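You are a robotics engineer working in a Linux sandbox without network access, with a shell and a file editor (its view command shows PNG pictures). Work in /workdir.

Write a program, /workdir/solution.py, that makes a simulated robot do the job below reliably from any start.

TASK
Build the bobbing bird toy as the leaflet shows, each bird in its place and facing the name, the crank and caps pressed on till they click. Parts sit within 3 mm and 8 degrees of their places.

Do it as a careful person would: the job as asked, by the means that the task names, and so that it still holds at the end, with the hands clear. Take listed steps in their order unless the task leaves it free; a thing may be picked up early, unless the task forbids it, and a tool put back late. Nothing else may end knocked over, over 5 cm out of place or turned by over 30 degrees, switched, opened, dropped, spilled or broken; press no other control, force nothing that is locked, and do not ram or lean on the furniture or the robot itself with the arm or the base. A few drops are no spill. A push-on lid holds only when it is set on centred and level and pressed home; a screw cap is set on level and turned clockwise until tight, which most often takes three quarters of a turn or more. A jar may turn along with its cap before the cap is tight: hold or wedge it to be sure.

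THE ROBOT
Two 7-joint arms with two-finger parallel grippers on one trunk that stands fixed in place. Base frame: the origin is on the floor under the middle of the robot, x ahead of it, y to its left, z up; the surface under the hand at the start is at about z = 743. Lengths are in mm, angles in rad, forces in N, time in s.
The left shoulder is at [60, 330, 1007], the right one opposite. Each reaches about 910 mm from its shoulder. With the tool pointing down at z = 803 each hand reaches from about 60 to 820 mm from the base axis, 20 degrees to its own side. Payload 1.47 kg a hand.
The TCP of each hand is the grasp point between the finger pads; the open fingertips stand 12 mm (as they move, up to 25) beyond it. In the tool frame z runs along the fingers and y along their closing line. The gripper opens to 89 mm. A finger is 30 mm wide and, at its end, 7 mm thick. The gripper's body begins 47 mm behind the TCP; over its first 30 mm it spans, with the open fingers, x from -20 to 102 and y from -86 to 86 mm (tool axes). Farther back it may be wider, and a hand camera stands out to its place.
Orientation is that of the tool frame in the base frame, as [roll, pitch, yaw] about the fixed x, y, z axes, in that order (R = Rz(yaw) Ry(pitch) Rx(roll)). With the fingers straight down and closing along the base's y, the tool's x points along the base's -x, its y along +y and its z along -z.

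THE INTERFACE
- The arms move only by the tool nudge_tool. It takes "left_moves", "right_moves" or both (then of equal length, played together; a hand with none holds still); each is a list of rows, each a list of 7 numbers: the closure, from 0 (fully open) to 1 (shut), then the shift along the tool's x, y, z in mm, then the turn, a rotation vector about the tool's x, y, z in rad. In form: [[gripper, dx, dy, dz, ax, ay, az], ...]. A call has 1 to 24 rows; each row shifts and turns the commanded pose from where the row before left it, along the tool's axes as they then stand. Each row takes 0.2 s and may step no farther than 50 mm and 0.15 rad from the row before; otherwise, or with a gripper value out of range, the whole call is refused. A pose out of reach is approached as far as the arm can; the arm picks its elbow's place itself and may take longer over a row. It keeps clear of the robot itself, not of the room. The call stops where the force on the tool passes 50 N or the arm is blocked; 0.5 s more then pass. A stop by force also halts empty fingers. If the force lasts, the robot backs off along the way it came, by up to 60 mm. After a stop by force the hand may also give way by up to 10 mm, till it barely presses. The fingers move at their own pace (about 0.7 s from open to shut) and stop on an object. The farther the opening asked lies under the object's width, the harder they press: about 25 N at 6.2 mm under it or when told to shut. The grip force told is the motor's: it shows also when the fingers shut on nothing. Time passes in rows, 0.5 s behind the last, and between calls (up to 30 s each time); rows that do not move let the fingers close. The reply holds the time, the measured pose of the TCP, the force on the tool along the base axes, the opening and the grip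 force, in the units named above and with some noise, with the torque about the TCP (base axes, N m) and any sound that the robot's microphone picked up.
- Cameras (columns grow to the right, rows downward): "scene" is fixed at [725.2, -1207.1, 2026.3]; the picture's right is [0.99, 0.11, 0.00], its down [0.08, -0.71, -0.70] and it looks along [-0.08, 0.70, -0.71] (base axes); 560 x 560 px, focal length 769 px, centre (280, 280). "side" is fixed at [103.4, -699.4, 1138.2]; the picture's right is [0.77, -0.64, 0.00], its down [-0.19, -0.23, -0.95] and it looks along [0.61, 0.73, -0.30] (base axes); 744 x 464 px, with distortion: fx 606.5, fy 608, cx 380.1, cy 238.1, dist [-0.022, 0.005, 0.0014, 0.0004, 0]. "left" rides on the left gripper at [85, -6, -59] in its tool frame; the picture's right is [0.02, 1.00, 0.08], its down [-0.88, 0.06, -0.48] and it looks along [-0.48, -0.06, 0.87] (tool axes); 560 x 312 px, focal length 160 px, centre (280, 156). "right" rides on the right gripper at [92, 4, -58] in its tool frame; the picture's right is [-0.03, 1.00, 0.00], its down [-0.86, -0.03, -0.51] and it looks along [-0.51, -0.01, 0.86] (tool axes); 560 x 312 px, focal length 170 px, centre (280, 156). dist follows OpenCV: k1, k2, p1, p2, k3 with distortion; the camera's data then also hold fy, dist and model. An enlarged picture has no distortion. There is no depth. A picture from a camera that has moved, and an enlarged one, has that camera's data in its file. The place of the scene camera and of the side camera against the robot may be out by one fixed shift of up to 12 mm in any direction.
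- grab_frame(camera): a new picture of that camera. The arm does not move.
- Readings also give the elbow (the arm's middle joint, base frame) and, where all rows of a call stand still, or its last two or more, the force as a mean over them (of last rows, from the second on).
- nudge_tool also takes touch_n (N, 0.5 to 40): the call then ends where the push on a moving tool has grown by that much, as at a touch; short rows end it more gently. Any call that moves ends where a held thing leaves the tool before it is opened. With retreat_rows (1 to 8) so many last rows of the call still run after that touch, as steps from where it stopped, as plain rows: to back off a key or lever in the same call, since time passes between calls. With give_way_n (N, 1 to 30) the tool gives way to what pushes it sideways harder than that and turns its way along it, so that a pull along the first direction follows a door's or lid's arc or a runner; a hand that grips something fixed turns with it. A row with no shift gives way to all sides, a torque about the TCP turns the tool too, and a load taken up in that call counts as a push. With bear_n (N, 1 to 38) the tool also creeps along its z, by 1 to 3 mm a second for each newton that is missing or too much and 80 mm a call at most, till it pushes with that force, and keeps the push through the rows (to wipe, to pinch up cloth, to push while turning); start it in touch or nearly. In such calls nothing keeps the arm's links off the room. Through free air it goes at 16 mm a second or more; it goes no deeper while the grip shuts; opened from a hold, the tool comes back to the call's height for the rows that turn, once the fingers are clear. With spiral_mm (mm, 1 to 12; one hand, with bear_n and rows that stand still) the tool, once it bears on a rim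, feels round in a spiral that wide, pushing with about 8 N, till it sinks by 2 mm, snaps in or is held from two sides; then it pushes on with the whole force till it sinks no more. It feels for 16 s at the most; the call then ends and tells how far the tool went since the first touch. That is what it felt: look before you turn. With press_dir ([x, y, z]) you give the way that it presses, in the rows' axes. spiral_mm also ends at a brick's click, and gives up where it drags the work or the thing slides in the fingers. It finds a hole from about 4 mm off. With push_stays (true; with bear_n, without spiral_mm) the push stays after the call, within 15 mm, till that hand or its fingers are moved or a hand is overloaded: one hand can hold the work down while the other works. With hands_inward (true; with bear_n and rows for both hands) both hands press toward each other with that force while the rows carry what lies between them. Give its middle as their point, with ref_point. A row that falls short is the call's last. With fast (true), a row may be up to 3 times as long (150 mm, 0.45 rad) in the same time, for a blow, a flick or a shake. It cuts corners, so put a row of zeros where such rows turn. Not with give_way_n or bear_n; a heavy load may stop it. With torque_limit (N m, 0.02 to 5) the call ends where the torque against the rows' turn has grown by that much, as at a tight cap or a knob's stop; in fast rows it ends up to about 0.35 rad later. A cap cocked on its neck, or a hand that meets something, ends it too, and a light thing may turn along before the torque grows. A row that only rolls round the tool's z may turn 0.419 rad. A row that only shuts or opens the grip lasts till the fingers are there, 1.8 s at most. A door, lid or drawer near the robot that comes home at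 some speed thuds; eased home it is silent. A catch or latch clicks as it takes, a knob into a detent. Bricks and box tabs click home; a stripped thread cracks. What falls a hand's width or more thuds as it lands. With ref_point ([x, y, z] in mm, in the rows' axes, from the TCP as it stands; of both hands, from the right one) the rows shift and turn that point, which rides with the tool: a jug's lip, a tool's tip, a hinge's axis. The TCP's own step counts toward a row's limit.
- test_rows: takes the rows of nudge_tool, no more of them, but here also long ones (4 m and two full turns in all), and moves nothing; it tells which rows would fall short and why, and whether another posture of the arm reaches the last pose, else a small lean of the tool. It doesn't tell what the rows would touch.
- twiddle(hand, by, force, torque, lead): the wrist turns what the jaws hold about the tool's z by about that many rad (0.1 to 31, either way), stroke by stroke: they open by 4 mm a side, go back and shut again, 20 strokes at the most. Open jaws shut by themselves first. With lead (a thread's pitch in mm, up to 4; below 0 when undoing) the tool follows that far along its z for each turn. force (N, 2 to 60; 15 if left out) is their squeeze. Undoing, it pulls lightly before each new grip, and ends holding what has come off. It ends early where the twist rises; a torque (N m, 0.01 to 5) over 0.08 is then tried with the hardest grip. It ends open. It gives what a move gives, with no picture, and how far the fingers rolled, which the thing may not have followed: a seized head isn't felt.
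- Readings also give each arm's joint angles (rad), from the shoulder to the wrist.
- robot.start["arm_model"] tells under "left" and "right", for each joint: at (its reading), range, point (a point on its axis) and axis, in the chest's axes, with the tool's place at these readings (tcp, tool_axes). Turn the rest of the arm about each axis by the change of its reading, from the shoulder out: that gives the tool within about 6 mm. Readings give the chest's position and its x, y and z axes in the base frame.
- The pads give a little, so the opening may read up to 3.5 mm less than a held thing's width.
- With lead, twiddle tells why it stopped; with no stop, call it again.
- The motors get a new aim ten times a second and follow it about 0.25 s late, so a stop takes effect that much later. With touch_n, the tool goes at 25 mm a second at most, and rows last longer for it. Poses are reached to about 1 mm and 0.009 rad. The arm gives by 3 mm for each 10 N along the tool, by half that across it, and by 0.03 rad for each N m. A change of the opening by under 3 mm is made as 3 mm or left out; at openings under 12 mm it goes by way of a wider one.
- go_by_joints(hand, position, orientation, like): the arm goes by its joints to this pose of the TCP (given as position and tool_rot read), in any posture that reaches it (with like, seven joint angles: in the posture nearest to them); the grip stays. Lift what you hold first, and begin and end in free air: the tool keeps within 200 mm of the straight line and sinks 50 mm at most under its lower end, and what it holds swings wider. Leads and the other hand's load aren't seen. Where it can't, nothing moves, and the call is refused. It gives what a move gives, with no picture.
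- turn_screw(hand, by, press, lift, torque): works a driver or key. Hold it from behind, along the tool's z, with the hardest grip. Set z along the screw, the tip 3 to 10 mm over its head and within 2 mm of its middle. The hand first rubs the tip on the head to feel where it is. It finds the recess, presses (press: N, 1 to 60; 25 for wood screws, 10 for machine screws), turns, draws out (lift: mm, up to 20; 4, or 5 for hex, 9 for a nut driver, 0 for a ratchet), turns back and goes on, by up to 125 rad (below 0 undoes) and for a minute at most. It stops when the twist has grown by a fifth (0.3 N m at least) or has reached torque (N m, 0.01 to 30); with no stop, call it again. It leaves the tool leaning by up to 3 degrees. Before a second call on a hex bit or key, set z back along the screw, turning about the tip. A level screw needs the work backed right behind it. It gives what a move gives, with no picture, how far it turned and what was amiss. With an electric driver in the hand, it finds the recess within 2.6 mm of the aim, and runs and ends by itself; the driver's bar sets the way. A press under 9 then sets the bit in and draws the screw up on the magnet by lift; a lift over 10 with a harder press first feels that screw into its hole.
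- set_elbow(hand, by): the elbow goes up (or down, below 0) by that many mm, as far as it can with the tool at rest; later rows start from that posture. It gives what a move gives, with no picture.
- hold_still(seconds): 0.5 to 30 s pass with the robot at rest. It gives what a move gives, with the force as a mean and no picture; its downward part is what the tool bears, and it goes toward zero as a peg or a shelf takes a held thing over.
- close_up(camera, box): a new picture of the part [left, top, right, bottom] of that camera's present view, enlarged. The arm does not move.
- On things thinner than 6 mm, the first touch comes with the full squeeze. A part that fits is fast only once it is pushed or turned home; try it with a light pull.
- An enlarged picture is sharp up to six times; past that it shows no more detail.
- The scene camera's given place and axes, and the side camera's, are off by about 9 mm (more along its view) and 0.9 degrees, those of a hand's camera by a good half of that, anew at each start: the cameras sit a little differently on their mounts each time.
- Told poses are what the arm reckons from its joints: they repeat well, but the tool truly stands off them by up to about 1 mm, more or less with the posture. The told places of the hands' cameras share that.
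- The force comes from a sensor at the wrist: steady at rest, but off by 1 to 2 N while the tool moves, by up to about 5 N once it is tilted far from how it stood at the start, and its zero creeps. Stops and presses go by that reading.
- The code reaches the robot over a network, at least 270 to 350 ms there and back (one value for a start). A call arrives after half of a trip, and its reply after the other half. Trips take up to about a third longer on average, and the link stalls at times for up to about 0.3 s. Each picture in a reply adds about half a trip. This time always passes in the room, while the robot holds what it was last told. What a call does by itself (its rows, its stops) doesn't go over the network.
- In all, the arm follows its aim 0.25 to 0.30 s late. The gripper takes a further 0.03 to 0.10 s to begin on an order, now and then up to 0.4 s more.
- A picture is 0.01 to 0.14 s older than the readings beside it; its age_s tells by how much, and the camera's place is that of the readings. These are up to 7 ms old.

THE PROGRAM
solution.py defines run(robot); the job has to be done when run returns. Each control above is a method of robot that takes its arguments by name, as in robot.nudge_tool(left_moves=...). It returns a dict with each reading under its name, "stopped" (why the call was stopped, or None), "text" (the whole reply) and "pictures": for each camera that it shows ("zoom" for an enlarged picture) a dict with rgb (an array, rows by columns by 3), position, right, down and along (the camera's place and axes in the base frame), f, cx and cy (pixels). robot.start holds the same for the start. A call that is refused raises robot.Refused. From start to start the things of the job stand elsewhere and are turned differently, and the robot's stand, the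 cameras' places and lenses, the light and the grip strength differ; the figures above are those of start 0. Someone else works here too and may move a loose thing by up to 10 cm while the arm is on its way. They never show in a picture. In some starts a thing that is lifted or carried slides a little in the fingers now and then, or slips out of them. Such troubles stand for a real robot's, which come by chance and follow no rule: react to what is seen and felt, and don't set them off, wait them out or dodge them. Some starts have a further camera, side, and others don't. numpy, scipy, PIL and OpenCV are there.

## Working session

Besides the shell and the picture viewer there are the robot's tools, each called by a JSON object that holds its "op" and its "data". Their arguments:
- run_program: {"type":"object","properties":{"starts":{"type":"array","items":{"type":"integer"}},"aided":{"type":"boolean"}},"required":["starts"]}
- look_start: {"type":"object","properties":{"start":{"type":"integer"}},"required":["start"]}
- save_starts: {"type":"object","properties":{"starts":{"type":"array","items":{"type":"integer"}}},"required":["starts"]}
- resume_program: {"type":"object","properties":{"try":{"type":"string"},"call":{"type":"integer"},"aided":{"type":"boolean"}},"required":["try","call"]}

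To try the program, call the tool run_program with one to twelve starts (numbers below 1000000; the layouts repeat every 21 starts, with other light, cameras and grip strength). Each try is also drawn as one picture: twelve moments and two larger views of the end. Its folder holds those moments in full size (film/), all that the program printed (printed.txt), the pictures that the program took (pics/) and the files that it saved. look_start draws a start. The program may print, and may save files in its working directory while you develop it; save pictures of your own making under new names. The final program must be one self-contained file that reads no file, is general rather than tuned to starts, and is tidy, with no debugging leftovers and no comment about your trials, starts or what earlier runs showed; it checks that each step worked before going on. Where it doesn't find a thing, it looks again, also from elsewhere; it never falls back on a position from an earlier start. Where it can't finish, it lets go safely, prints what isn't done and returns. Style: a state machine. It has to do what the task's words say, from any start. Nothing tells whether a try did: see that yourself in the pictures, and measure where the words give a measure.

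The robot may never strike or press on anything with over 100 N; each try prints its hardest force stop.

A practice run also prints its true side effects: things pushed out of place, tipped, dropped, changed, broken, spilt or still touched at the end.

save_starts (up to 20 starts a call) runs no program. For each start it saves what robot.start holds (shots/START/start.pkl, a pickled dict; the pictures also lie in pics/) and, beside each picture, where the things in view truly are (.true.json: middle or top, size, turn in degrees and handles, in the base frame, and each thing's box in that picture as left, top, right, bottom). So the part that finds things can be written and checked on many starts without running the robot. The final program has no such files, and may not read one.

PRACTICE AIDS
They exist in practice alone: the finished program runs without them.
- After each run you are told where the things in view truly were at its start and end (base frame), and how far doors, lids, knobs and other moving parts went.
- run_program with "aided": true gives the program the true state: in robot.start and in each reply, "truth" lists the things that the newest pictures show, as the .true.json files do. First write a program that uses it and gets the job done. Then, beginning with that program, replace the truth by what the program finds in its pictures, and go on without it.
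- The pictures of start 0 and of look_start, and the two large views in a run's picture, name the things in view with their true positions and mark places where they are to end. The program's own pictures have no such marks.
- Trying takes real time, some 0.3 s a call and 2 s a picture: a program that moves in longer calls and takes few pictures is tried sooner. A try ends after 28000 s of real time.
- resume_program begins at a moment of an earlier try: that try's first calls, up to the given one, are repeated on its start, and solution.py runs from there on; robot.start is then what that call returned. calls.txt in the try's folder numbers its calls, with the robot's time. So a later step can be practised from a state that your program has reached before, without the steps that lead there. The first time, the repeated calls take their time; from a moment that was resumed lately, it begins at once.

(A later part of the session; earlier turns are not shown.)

{"op": "run_program", "data": {"starts": [173,174,175,176,177,178,179,180,181,184,186,192]}}

```text
start 173: the program ran to its end; ended at 781 s after 435 calls; force stops 0; side effects: none; picture: runs/026_start173/film.png
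truly, at the start (base frame, mm): toy frame middle [588.0, -88.0, 802.0], turned -97.0 degrees; camshaft middle [721.0, -81.0, 776.0], turned 179.0 degrees; guide deck middle [482.0, 144.0, 760.0], turned -78.0 degrees; push rod middle [691.0, 223.0, 781.0], turned -164.0 degrees; whittled bird middle [769.0, -318.0, 776.0], turned -164.0 degrees; push rod middle [711.0, 168.0, 781.0], turned 95.0 degrees; whittled bird middle [651.0, -382.0, 776.0], turned -42.0 degrees; push rod middle [710.0, 118.0, 781.0], turned 89.0 degrees; whittled bird middle [653.0, -265.0, 776.0], turned 54.0 degrees; acorn cap middle [650.0, 226.0, 761.0], turned -28.0 degrees; acorn cap middle [785.0, -11.0, 761.0], turned 157.0 degrees; crank disc middle [555.0, -287.0, 771.0], turned -1.0 degrees; bobbing bird toy project board middle [631.0, -75.0, 758.0], turned -91.0 degrees
truly, at the end (base frame, mm): toy frame middle [587.0, -87.0, 802.0], turned -97.0 degrees; camshaft middle [587.0, -90.0, 798.0], turned 173.0 degrees; guide deck middle [588.0, -87.0, 832.0], turned -97.0 degrees; push rod middle [594.0, -37.0, 846.0], turned 173.0 degrees; whittled bird middle [596.0, -38.0, 890.0], turned -97.0 degrees; push rod middle [588.0, -87.0, 841.0], turned 83.0 degrees; whittled bird middle [591.0, -87.0, 885.0], turned -97.0 degrees; push rod middle [581.0, -136.0, 841.0], turned 83.0 degrees; whittled bird middle [582.0, -136.0, 885.0], turned -97.0 degrees; acorn cap middle [618.0, -5.0, 851.0], turned 45.0 degrees; acorn cap middle [597.0, -173.0, 851.0], turned 140.0 degrees; crank disc middle [574.0, -196.0, 797.0], turned -7.0 degrees; duster middle [544.0, -515.0, 759.0], its own corners [[631.0, -520.0, 740.0], [517.0, -579.0, 740.0], [547.0, -467.0, 740.0], [609.0, -504.0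, 776.0]], 18% lying open
camshaft: the right hand was stopped: stopped in row 5 (right hand): the held thing left the tool; the commanded pose is now the measured one
The toy is built.

start 174: the program ran to its end; ended at 958 s after 511 calls; force stops 0; side effects: none; picture: runs/026_start174/film.png
truly, at the start (base frame, mm): toy frame middle [666.0, 79.0, 804.0], turned -78.0 degrees; camshaft middle [784.0, 111.0, 779.0], turned -169.0 degrees; guide deck middle [488.0, 245.0, 762.0], turned -166.0 degrees; push rod middle [694.0, 374.0, 785.0], turned -70.0 degrees; whittled bird middle [846.0, -100.0, 780.0], turned 96.0 degrees; push rod middle [722.0, 339.0, 785.0], turned -166.0 degrees; whittled bird middle [706.0, -180.0, 780.0], turned -173.0 degrees; push rod middle [732.0, 293.0, 785.0], turned 102.0 degrees; whittled bird middle [793.0, -58.0, 780.0], turned -78.0 degrees; acorn cap middle [694.0, 466.0, 754.0], turned 73.0 degrees; acorn cap middle [747.0, 226.0, 765.0], turned 27.0 degrees; crank disc middle [675.0, -117.0, 775.0], turned 12.0 degrees; bobbing bird toy project board middle [700.0, 97.0, 763.0], turned -78.0 degrees
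truly, at the end (base frame, mm): toy frame middle [667.0, 78.0, 804.0], turned -79.0 degrees; camshaft middle [667.0, 74.0, 800.0], turned -169.0 degrees; guide deck middle [667.0, 78.0, 833.0], turned -79.0 degrees; push rod middle [657.0, 124.0, 846.0], turned -79.0 degrees; whittled bird middle [658.0, 124.0, 888.0], turned -79.0 degrees; push rod middle [667.0, 78.0, 842.0], turned -169.0 degrees; whittled bird middle [670.0, 78.0, 883.0], turned -79.0 degrees; push rod middle [675.0, 31.0, 842.0], turned 101.0 degrees; whittled bird middle [678.0, 31.0, 884.0], turned -79.0 degrees; acorn cap middle [670.0, 161.0, 851.0], turned 46.0 degrees; acorn cap middle [701.0, 2.0, 851.0], turned 49.0 degrees; crank disc middle [687.0, -26.0, 800.0], turned 11.0 degrees; duster middle [715.0, -352.0, 764.0], its own corners [[801.0, -337.0, 745.0], [703.0, -420.0, 745.0], [707.0, -304.0, 745.0], [774.0, -326.0, 782.0]], 18% lying open; yellow plug middle [545.0, -567.0, 752.0], turned -83.0 degrees
deck: the fingers met something on their way down
red bird: the left hand was stopped: stopped (left hand): the held thing left the tool; the commanded pose is now the measured one
The toy is built.

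start 175: the program ran to its end; ended at 729 s after 389 calls; force stops 0; side effects: none; picture: runs/026_start175/film.png
truly, at the start (base frame, mm): toy frame middle [646.0, 24.0, 805.0], turned -91.0 degrees; camshaft middle [788.0, 65.0, 776.0], turned 39.0 degrees; guide deck middle [545.0, 260.0, 765.0], turned -95.0 degrees; push rod middle [727.0, 324.0, 785.0], turned 166.0 degrees; whittled bird middle [814.0, -171.0, 780.0], turned -108.0 degrees; push rod middle [752.0, 285.0, 785.0], turned 95.0 degrees; whittled bird middle [718.0, -112.0, 780.0], turned 24.0 degrees; push rod middle [756.0, 235.0, 785.0], turned 95.0 degrees; whittled bird middle [699.0, -245.0, 780.0], turned 162.0 degrees; acorn cap middle [717.0, 413.0, 753.0], turned 179.0 degrees; acorn cap middle [811.0, 263.0, 765.0], turned 143.0 degrees; crank disc middle [647.0, -179.0, 775.0], turned 5.0 degrees; yellow lead middle [420.0, -668.0, 747.0]; yellow plug middle [508.0, -634.0, 751.0], turned -85.0 degrees; yellow plug middle [513.0, -687.0, 751.0], turned -85.0 degrees; duster middle [660.0, -409.0, 763.0], its own corners [[747.0, -405.0, 744.0], [639.0, -475.0, 744.0], [657.0, -361.0, 744.0], [722.0, -390.0, 782.0]], 17% lying open
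truly, at the end (base frame, mm): toy frame middle [645.0, 24.0, 805.0], turned -91.0 degrees; camshaft middle [645.0, 21.0, 802.0], turned -1.0 degrees; guide deck middle [645.0, 24.0, 835.0], turned -91.0 degrees; push rod middle [646.0, 74.0, 849.0], turned 179.0 degrees; whittled bird middle [647.0, 73.0, 892.0], turned -91.0 degrees; push rod middle [645.0, 25.0, 845.0], turned 89.0 degrees; whittled bird middle [648.0, 25.0, 888.0], turned -91.0 degrees; push rod middle [643.0, -25.0, 845.0], turned 89.0 degrees; whittled bird middle [644.0, -25.0, 888.0], turned -91.0 degrees; acorn cap middle [663.0, -60.0, 854.0], turned 111.0 degrees; crank disc middle [643.0, -85.0, 801.0], turned -1.0 degrees; duster middle [660.0, -409.0, 763.0], its own corners [[747.0, -405.0, 744.0], [639.0, -475.0, 744.0], [657.0, -361.0, 744.0], [722.0, -390.0, 782.0]], 17% lying open
The toy is built.

start 176: the program ran to its end; ended at 862 s after 475 calls; force stops 0; side effects: none; picture: runs/026_start176/film.png
truly, at the start (base frame, mm): toy frame middle [650.0, 65.0, 805.0], turned -101.0 degrees; camshaft middle [736.0, 41.0, 779.0], turned 175.0 degrees; guide deck middle [480.0, 235.0, 761.0], turned -129.0 degrees; push rod middle [723.0, 339.0, 784.0], turned 87.0 degrees; whittled bird middle [642.0, -246.0, 779.0], turned -92.0 degrees; push rod middle [741.0, 290.0, 784.0], turned 180.0 degrees; whittled bird middle [720.0, -311.0, 779.0], turned 88.0 degrees; push rod middle [737.0, 241.0, 784.0], turned -2.0 degrees; whittled bird middle [608.0, -173.0, 779.0], turned -15.0 degrees; acorn cap middle [678.0, 337.0, 764.0], turned -115.0 degrees; acorn cap middle [777.0, 235.0, 764.0], turned 126.0 degrees; crank disc middle [557.0,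 -155.0, 774.0], turned -5.0 degrees; bobbing bird toy project board middle [646.0, 53.0, 761.0], turned -95.0 degrees
truly, at the end (base frame, mm): toy frame middle [649.0, 63.0, 805.0], turned -101.0 degrees; camshaft middle [649.0, 60.0, 801.0], turned 169.0 degrees; guide deck middle [649.0, 63.0, 835.0], turned -101.0 degrees; push rod middle [658.0, 112.0, 849.0], turned 79.0 degrees; whittled bird middle [661.0, 112.0, 893.0], turned -101.0 degrees; push rod middle [639.0, 14.0, 844.0], turned 169.0 degrees; whittled bird middle [654.0, 62.0, 888.0], turned -101.0 degrees; push rod middle [650.0, 63.0, 845.0], turned -11.0 degrees; whittled bird middle [641.0, 13.0, 888.0], turned -101.0 degrees; acorn cap middle [685.0, 142.0, 854.0], turned -143.0 degrees; acorn cap middle [652.0, -24.0, 854.0], turned 99.0 degrees; crank disc middle [627.0, -46.0, 800.0], turned 168.0 degrees; duster middle [532.0, -381.0, 762.0], its own corners [[619.0, -392.0, 743.0], [501.0, -443.0, 743.0], [538.0, -333.0, 743.0], [598.0, -374.0, 779.0]], 18% lying open; yellow plug middle [346.0, -577.0, 749.0], turned -95.0 degrees
red bird: the red bird isn't where it should be
The toy is built.

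start 177: the program ran to its end; ended at 672 s after 386 calls; force stops 0; side effects: none; picture: runs/026_start177/film.png
truly, at the start (base frame, mm): toy frame middle [550.0, -95.0, 808.0], turned -80.0 degrees; camshaft middle [705.0, -90.0, 783.0], turned 179.0 degrees; guide deck middle [524.0, 168.0, 768.0], turned -93.0 degrees; push rod middle [696.0, 203.0, 788.0], turned -90.0 degrees; whittled bird middle [720.0, -385.0, 783.0], turned -124.0 degrees; push rod middle [672.0, 173.0, 788.0], turned -31.0 degrees; whittled bird middle [694.0, -280.0, 783.0], turned 39.0 degrees; push rod middle [694.0, 105.0, 788.0], turned 91.0 degrees; whittled bird middle [556.0, -335.0, 783.0], turned 117.0 degrees; acorn cap middle [689.0, 240.0, 768.0], turned 123.0 degrees; acorn cap middle [774.0, -54.0, 768.0], turned 59.0 degrees; crank disc middle [543.0, -294.0, 778.0], turned -1.0 degrees; bobbing bird toy project board middle [617.0, -85.0, 766.0], turned -91.0 degrees
truly, at the end (base frame, mm): toy frame middle [549.0, -93.0, 808.0], turned -80.0 degrees; camshaft middle [550.0, -96.0, 805.0], turned -170.0 degrees; guide deck middle [550.0, -93.0, 838.0], turned -80.0 degrees; push rod middle [541.0, -45.0, 852.0], turned -80.0 degrees; whittled bird middle [542.0, -44.0, 895.0], turned -80.0 degrees; push rod middle [550.0, -93.0, 847.0], turned -80.0 degrees; whittled bird middle [553.0, -92.0, 890.0], turned -80.0 degrees; push rod middle [558.0, -141.0, 847.0], turned 10.0 degrees; whittled bird middle [559.0, -141.0, 890.0], turned -80.0 degrees; acorn cap middle [554.0, -8.0, 857.0], turned 103.0 degrees; acorn cap middle [583.0, -172.0, 857.0], turned 54.0 degrees; crank disc middle [568.0, -200.0, 804.0], turned 10.0 degrees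; duster middle [531.0, -525.0, 766.0], its own corners [[618.0, -530.0, 748.0], [504.0, -589.0, 748.0], [534.0, -477.0, 748.0], [595.0, -513.0, 785.0]], 18% lying open
The toy is built.

start 178: the program ran to its end; ended at 808 s after 424 calls; force stops 0; side effects: none; picture: runs/026_start178/film.png
truly, at the start (base frame, mm): toy frame middle [638.0, 150.0, 797.0], turned -67.0 degrees; camshaft middle [755.0, 175.0, 772.0], turned -170.0 degrees; guide deck middle [517.0, 218.0, 757.0], turned 82.0 degrees; push rod middle [689.0, 461.0, 777.0], turned -167.0 degrees; whittled bird middle [776.0, -160.0, 772.0], turned 9.0 degrees; push rod middle [676.0, 409.0, 777.0], turned -91.0 degrees; whittled bird middle [731.0, -100.0, 772.0], turned 143.0 degrees; push rod middle [706.0, 365.0, 777.0], turned -168.0 degrees; whittled bird middle [818.0, 10.0, 772.0], turned 55.0 degrees; acorn cap middle [702.0, 518.0, 757.0], turned 6.0 degrees; acorn cap middle [752.0, 365.0, 757.0], turned -53.0 degrees; crank disc middle [634.0, -56.0, 767.0], turned 10.0 degrees; bobbing bird toy project board middle [667.0, 163.0, 755.0], turned -80.0 degrees; duster middle [668.0, -286.0, 755.0], its own corners [[754.0, -273.0, 736.0], [654.0, -353.0, 736.0], [661.0, -238.0, 736.0], [728.0, -261.0, 774.0]], 18% lying open
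truly, at the end (base frame, mm): toy frame middle [637.0, 148.0, 797.0], turned -67.0 degrees; camshaft middle [638.0, 145.0, 793.0], turned -158.0 degrees; guide deck middle [637.0, 147.0, 827.0], turned -67.0 degrees; push rod middle [618.0, 193.0, 841.0], turned -157.0 degrees; whittled bird middle [619.0, 193.0, 884.0], turned -68.0 degrees; push rod middle [656.0, 102.0, 836.0], turned -157.0 degrees; whittled bird middle [639.0, 148.0, 880.0], turned -67.0 degrees; push rod middle [637.0, 148.0, 836.0], turned -157.0 degrees; whittled bird middle [657.0, 102.0, 879.0], turned -67.0 degrees; acorn cap middle [623.0, 232.0, 846.0], turned -18.0 degrees; acorn cap middle [688.0, 78.0, 846.0], turned -84.0 degrees; crank disc middle [679.0, 47.0, 793.0], turned -157.0 degrees; duster middle [668.0, -285.0, 756.0], its own corners [[754.0, -274.0, 736.0], [654.0, -353.0, 737.0], [661.0, -238.0, 736.0], [727.0, -264.0, 775.0]], 18% lying open; yellow plug middle [538.0, -522.0, 743.0], turned -80.0 degrees
The toy is built.

start 179: the program ran to its end; ended at 821 s after 440 calls; force stops 0; side effects: none; picture: runs/026_start179/film.png
truly, at the start (base frame, mm): toy frame middle [610.0, -123.0, 803.0], turned 74.0 degrees; camshaft middle [733.0, -48.0, 777.0], turned 3.0 degrees; guide deck middle [509.0, 143.0, 762.0], turned 40.0 degrees; push rod middle [701.0, 243.0, 783.0], turned -173.0 degrees; whittled bird middle [772.0, -348.0, 778.0], turned 151.0 degrees; push rod middle [704.0, 194.0, 783.0], turned 7.0 degrees; whittled bird middle [778.0, -285.0, 778.0], turned -85.0 degrees; push rod middle [707.0, 145.0, 783.0], turned -173.0 degrees; whittled bird middle [735.0, -209.0, 778.0], turned -121.0 degrees; acorn cap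 middle [700.0, 328.0, 750.0], turned -141.0 degrees; acorn cap middle [658.0, 90.0, 763.0], turned 175.0 degrees; crank disc middle [588.0, -263.0, 773.0], turned 3.0 degrees; bobbing bird toy project board middle [645.0, -50.0, 760.0], turned -87.0 degrees; duster middle [594.0, -496.0, 761.0], its own corners [[681.0, -494.0, 742.0], [572.0, -561.0, 742.0], [593.0, -447.0, 742.0], [657.0, -478.0, 779.0]], 18% lying open
truly, at the end (base frame, mm): toy frame middle [611.0, -120.0, 803.0], turned 74.0 degrees; camshaft middle [612.0, -117.0, 799.0], turned 165.0 degrees; guide deck middle [611.0, -120.0, 833.0], turned 74.0 degrees; push rod middle [597.0, -167.0, 846.0], turned -106.0 degrees; whittled bird middle [594.0, -166.0, 889.0], turned 74.0 degrees; push rod middle [625.0, -73.0, 842.0], turned -16.0 degrees; whittled bird middle [607.0, -119.0, 884.0], turned 74.0 degrees; push rod middle [611.0, -120.0, 842.0], turned 164.0 degrees; whittled bird middle [623.0, -72.0, 885.0], turned 74.0 degrees; acorn cap middle [614.0, -35.0, 851.0], turned 110.0 degrees; acorn cap middle [569.0, -195.0, 851.0], turned 161.0 degrees; crank disc middle [640.0, -16.0, 798.0], turned -16.0 degrees; duster middle [594.0, -496.0, 761.0], its own corners [[681.0, -494.0, 742.0], [572.0, -561.0, 742.0], [593.0, -447.0, 742.0], [657.0, -479.0, 780.0]], 17% lying open
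The toy is built.

start 180: the program ran to its end; ended at 799 s after 457 calls; force stops 0; side effects: none; picture: runs/026_start180/film.png
truly, at the start (base frame, mm): toy frame middle [653.0, 11.0, 811.0], turned 91.0 degrees; camshaft middle [761.0, -79.0, 786.0], turned -178.0 degrees; guide deck middle [528.0, 97.0, 770.0], turned 71.0 degrees; push rod middle [735.0, 211.0, 791.0], turned 6.0 degrees; whittled bird middle [634.0, -395.0, 786.0], turned -56.0 degrees; push rod middle [737.0, 163.0, 791.0], turned 6.0 degrees; whittled bird middle [770.0, -374.0, 786.0], turned 126.0 degrees; push rod middle [739.0, 114.0, 791.0], turned 97.0 degrees; whittled bird middle [682.0, -318.0, 786.0], turned 44.0 degrees; acorn cap middle [688.0, 203.0, 771.0], turned -170.0 degrees; acorn cap middle [820.0, 7.0, 771.0], turned 59.0 degrees; crank disc middle [611.0, -291.0, 781.0], turned 2.0 degrees; bobbing bird toy project board middle [673.0, -79.0, 768.0], turned -88.0 degrees
truly, at the end (base frame, mm): toy frame middle [646.0, 64.0, 811.0], turned 89.0 degrees; camshaft middle [646.0, 67.0, 807.0], turned -2.0 degrees; guide deck middle [647.0, 64.0, 841.0], turned 89.0 degrees; push rod middle [646.0, 14.0, 854.0], turned -1.0 degrees; whittled bird middle [645.0, 15.0, 897.0], turned 89.0 degrees; push rod middle [646.0, 63.0, 850.0], turned -1.0 degrees; whittled bird middle [643.0, 64.0, 893.0], turned 88.0 degrees; push rod middle [648.0, 112.0, 849.0], turned 89.0 degrees; whittled bird middle [647.0, 112.0, 892.0], turned 89.0 degrees; acorn cap middle [625.0, -18.0, 859.0], turned 118.0 degrees; acorn cap middle [629.0, 147.0, 859.0], turned 52.0 degrees; crank disc middle [649.0, 172.0, 806.0], turned -4.0 degrees; duster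 middle [619.0, -535.0, 769.0], its own corners [[707.0, -536.0, 750.0], [595.0, -599.0, 750.0], [621.0, -486.0, 750.0], [683.0, -520.0, 788.0]], 18% lying open
looking: the pictures of the frame don't agree
The toy is built.

start 181: the program ran to its end; ended at 1950 s after 1362 calls; force stops 0; side effects: none; picture: runs/026_start181/film.png
truly, at the start (base frame, mm): toy frame middle [642.0, -2.0, 798.0], turned -86.0 degrees; camshaft middle [762.0, -10.0, 773.0], turned 173.0 degrees; guide deck middle [551.0, 274.0, 758.0], turned 5.0 degrees; push rod middle [759.0, 280.0, 778.0], turned 66.0 degrees; whittled bird middle [743.0, -333.0, 774.0], turned -113.0 degrees; push rod middle [775.0, 227.0, 778.0], turned -4.0 degrees; whittled bird middle [627.0, -313.0, 774.0], turned 84.0 degrees; push rod middle [770.0, 180.0, 778.0], turned 175.0 degrees; whittled bird middle [629.0, -148.0, 774.0], turned 89.0 degrees; acorn cap middle [731.0, 296.0, 759.0], turned -41.0 degrees; acorn cap middle [737.0, 146.0, 759.0], turned 160.0 degrees; crank disc middle [586.0, -191.0, 769.0], turned -7.0 degrees
truly, at the end (base frame, mm): toy frame middle [643.0, -1.0, 798.0], turned -86.0 degrees; camshaft middle [643.0, -4.0, 794.0], turned -176.0 degrees; guide deck middle [643.0, -2.0, 827.0], turned -86.0 degrees; push rod middle [639.0, 46.0, 840.0], turned 94.0 degrees; whittled bird middle [641.0, 45.0, 882.0], turned -87.0 degrees; push rod middle [643.0, -2.0, 836.0], turned 4.0 degrees; whittled bird middle [647.0, -1.0, 877.0], turned -86.0 degrees; push rod middle [646.0, -49.0, 836.0], turned -176.0 degrees; whittled bird middle [590.0, -203.0, 773.0], turned 27.0 degrees; acorn cap middle [656.0, 81.0, 845.0], turned -63.0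 degrees; acorn cap middle [667.0, -81.0, 845.0], turned 137.0 degrees; crank disc middle [650.0, -106.0, 793.0], turned 4.0 degrees; duster middle [543.0, -433.0, 758.0], its own corners [[630.0, -446.0, 739.0], [510.0, -493.0, 739.0], [551.0, -385.0, 739.0], [608.0, -427.0, 776.0]], 18% lying open; yellow plug middle [373.0, -612.0, 745.0], turned -136.0 degrees; yellow lead middle [278.0, -575.0, 742.0]
green bird: the right hand was stopped: stopped (right hand): the held thing left the tool; the commanded pose is now the measured one
green bird: it isn't found
green bird: it isn't found
green bird: it isn't found
green bird: it isn't found
green bird: it isn't found
green bird: it isn't found
green bird: it isn't found
green bird: it isn't found
Not done: green bird

start 184: the program ran to its end; ended at 656 s after 379 calls; force stops 0; side effects: none; picture: runs/026_start184/film.png
truly, at the start (base frame, mm): toy frame middle [617.0, 51.0, 794.0], turned -90.0 degrees; camshaft middle [732.0, 29.0, 768.0], turned 176.0 degrees; guide deck middle [488.0, 229.0, 751.0], turned -14.0 degrees; push rod middle [738.0, 328.0, 773.0], turned -179.0 degrees; whittled bird middle [688.0, -103.0, 768.0], turned 49.0 degrees; push rod middle [735.0, 278.0, 773.0], turned -10.0 degrees; whittled bird middle [638.0, -279.0, 768.0], turned -82.0 degrees; push rod middle [731.0, 228.0, 773.0], turned -91.0 degrees; whittled bird middle [704.0, -188.0, 768.0], turned -158.0 degrees; acorn cap middle [611.0, 315.0, 753.0], turned -170.0 degrees; acorn cap middle [804.0, 134.0, 753.0], turned -2.0 degrees; crank disc middle [555.0, -169.0, 763.0], turned -4.0 degrees; duster middle [533.0, -396.0, 750.0], its own corners [[620.0, -405.0, 732.0], [503.0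, -458.0, 732.0], [539.0, -348.0, 732.0], [599.0, -387.0, 767.0]], 17% lying open; bobbing bird toy project board middle [642.0, 39.0, 750.0], turned -94.0 degrees
truly, at the end (base frame, mm): toy frame middle [617.0, 50.0, 794.0], turned -90.0 degrees; camshaft middle [617.0, 47.0, 790.0], turned 168.0 degrees; guide deck middle [617.0, 50.0, 824.0], turned -90.0 degrees; push rod middle [617.0, 50.0, 833.0], turned -180.0 degrees; whittled bird middle [621.0, 100.0, 882.0], turned -90.0 degrees; push rod middle [617.0, 100.0, 838.0], turned 0.0 degrees; whittled bird middle [621.0, 50.0, 877.0], turned -90.0 degrees; push rod middle [616.0, -1.0, 833.0], turned 0.0 degrees; whittled bird middle [618.0, -1.0, 877.0], turned -90.0 degrees; acorn cap middle [637.0, 135.0, 843.0], turned -180.0 degrees; acorn cap middle [637.0, -35.0, 843.0], turned -23.0 degrees; crank disc middle [617.0, -61.0, 789.0], turned 0.0 degrees; duster middle [533.0, -396.0, 750.0], its own corners [[620.0, -405.0, 732.0], [503.0, -458.0, 732.0], [539.0, -348.0, 732.0], [599.0, -387.0, 767.0]], 17% lying open; yellow plug middle [330.0, -589.0, 738.0], turned -33.0 degrees
looking: the pictures of the frame don't agree
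The toy is built.

start 186: the program ran to its end; ended at 629 s after 346 calls; force stops 0; side effects: none; picture: runs/026_start186/film.png
truly, at the start (base frame, mm): toy frame middle [586.0, -23.0, 803.0], turned -90.0 degrees; camshaft middle [729.0, -29.0, 779.0], turned -176.0 degrees; guide deck middle [430.0, 162.0, 760.0], turned -149.0 degrees; push rod middle [674.0, 253.0, 784.0], turned -179.0 degrees; whittled bird middle [684.0, -269.0, 779.0], turned 93.0 degrees; push rod middle [699.0, 206.0, 784.0], turned 99.0 degrees; whittled bird middle [772.0, -231.0, 779.0], turned -3.0 degrees; push rod middle [702.0, 159.0, 784.0], turned 6.0 degrees; whittled bird middle [780.0, -335.0, 779.0], turned 89.0 degrees; acorn cap middle [716.0, 301.0, 765.0], turned 151.0 degrees; acorn cap middle [607.0, -158.0, 765.0], turned -133.0 degrees; crank disc middle [593.0, -256.0, 774.0], turned -7.0 degrees; bobbing bird toy project board middle [644.0, -31.0, 762.0], turned -86.0 degrees
truly, at the end (base frame, mm): toy frame middle [587.0, -23.0, 803.0], turned -89.0 degrees; camshaft middle [587.0, -27.0, 800.0], turned -179.0 degrees; guide deck middle [587.0, -23.0, 832.0], turned -89.0 degrees; push rod middle [587.0, -23.0, 841.0], turned -179.0 degrees; whittled bird middle [590.0, 24.0, 887.0], turned -89.0 degrees; push rod middle [587.0, 24.0, 845.0], turned 91.0 degrees; whittled bird middle [591.0, -23.0, 883.0], turned -90.0 degrees; push rod middle [587.0, -70.0, 841.0], turned 91.0 degrees; whittled bird middle [589.0, -71.0, 883.0], turned -89.0 degrees; acorn cap middle [607.0, -104.0, 850.0], turned -126.0 degrees; crank disc middle [588.0, -129.0, 799.0], turned 1.0 degrees; duster middle [597.0, -477.0, 763.0],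 its own corners [[684.0, -474.0, 745.0], [576.0, -543.0, 745.0], [596.0, -429.0, 745.0], [660.0, -459.0, 782.0]], 18% lying open
The toy is built.

start 192: the program ran to its end; ended at 710 s after 393 calls; force stops 0; side effects: none; picture: runs/026_start192/film.png
truly, at the start (base frame, mm): toy frame middle [630.0, -22.0, 796.0], turned -86.0 degrees; camshaft middle [750.0, -65.0, 771.0], turned 174.0 degrees; guide deck middle [508.0, 144.0, 754.0], turned 163.0 degrees; push rod middle [764.0, 229.0, 776.0], turned 84.0 degrees; whittled bird middle [743.0, -407.0, 771.0], turned 33.0 degrees; push rod middle [738.0, 182.0, 776.0], turned -97.0 degrees; whittled bird middle [756.0, -208.0, 771.0], turned -46.0 degrees; push rod middle [755.0, 132.0, 776.0], turned -90.0 degrees; whittled bird middle [702.0, -313.0, 771.0], turned -105.0 degrees; acorn cap middle [699.0, 182.0, 756.0], turned -130.0 degrees; acorn cap middle [720.0, 127.0, 756.0], turned 128.0 degrees; crank disc middle [572.0, -255.0, 766.0], turned -6.0 degrees
truly, at the end (base frame, mm): toy frame middle [630.0, -23.0, 796.0], turned -87.0 degrees; camshaft middle [630.0, -26.0, 792.0], turned -177.0 degrees; guide deck middle [631.0, -23.0, 826.0], turned -86.0 degrees; push rod middle [631.0, -23.0, 835.0], turned 94.0 degrees; whittled bird middle [632.0, 26.0, 883.0], turned -86.0 degrees; push rod middle [628.0, 26.0, 840.0], turned -86.0 degrees; whittled bird middle [634.0, -23.0, 878.0], turned -86.0 degrees; push rod middle [633.0, -73.0, 835.0], turned -86.0 degrees; whittled bird middle [635.0, -73.0, 878.0], turned -87.0 degrees; acorn cap middle [645.0, 62.0, 845.0], turned -139.0 degrees; acorn cap middle [655.0, -105.0, 845.0], turned 99.0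 degrees; crank disc middle [637.0, -132.0, 791.0], turned 3.0 degrees; duster middle [543.0, -485.0, 754.0], its own corners [[629.0, -496.0, 735.0], [511.0, -546.0, 735.0], [549.0, -437.0, 735.0], [607.0, -478.0, 772.0]], 18% lying open
The toy is built.
```

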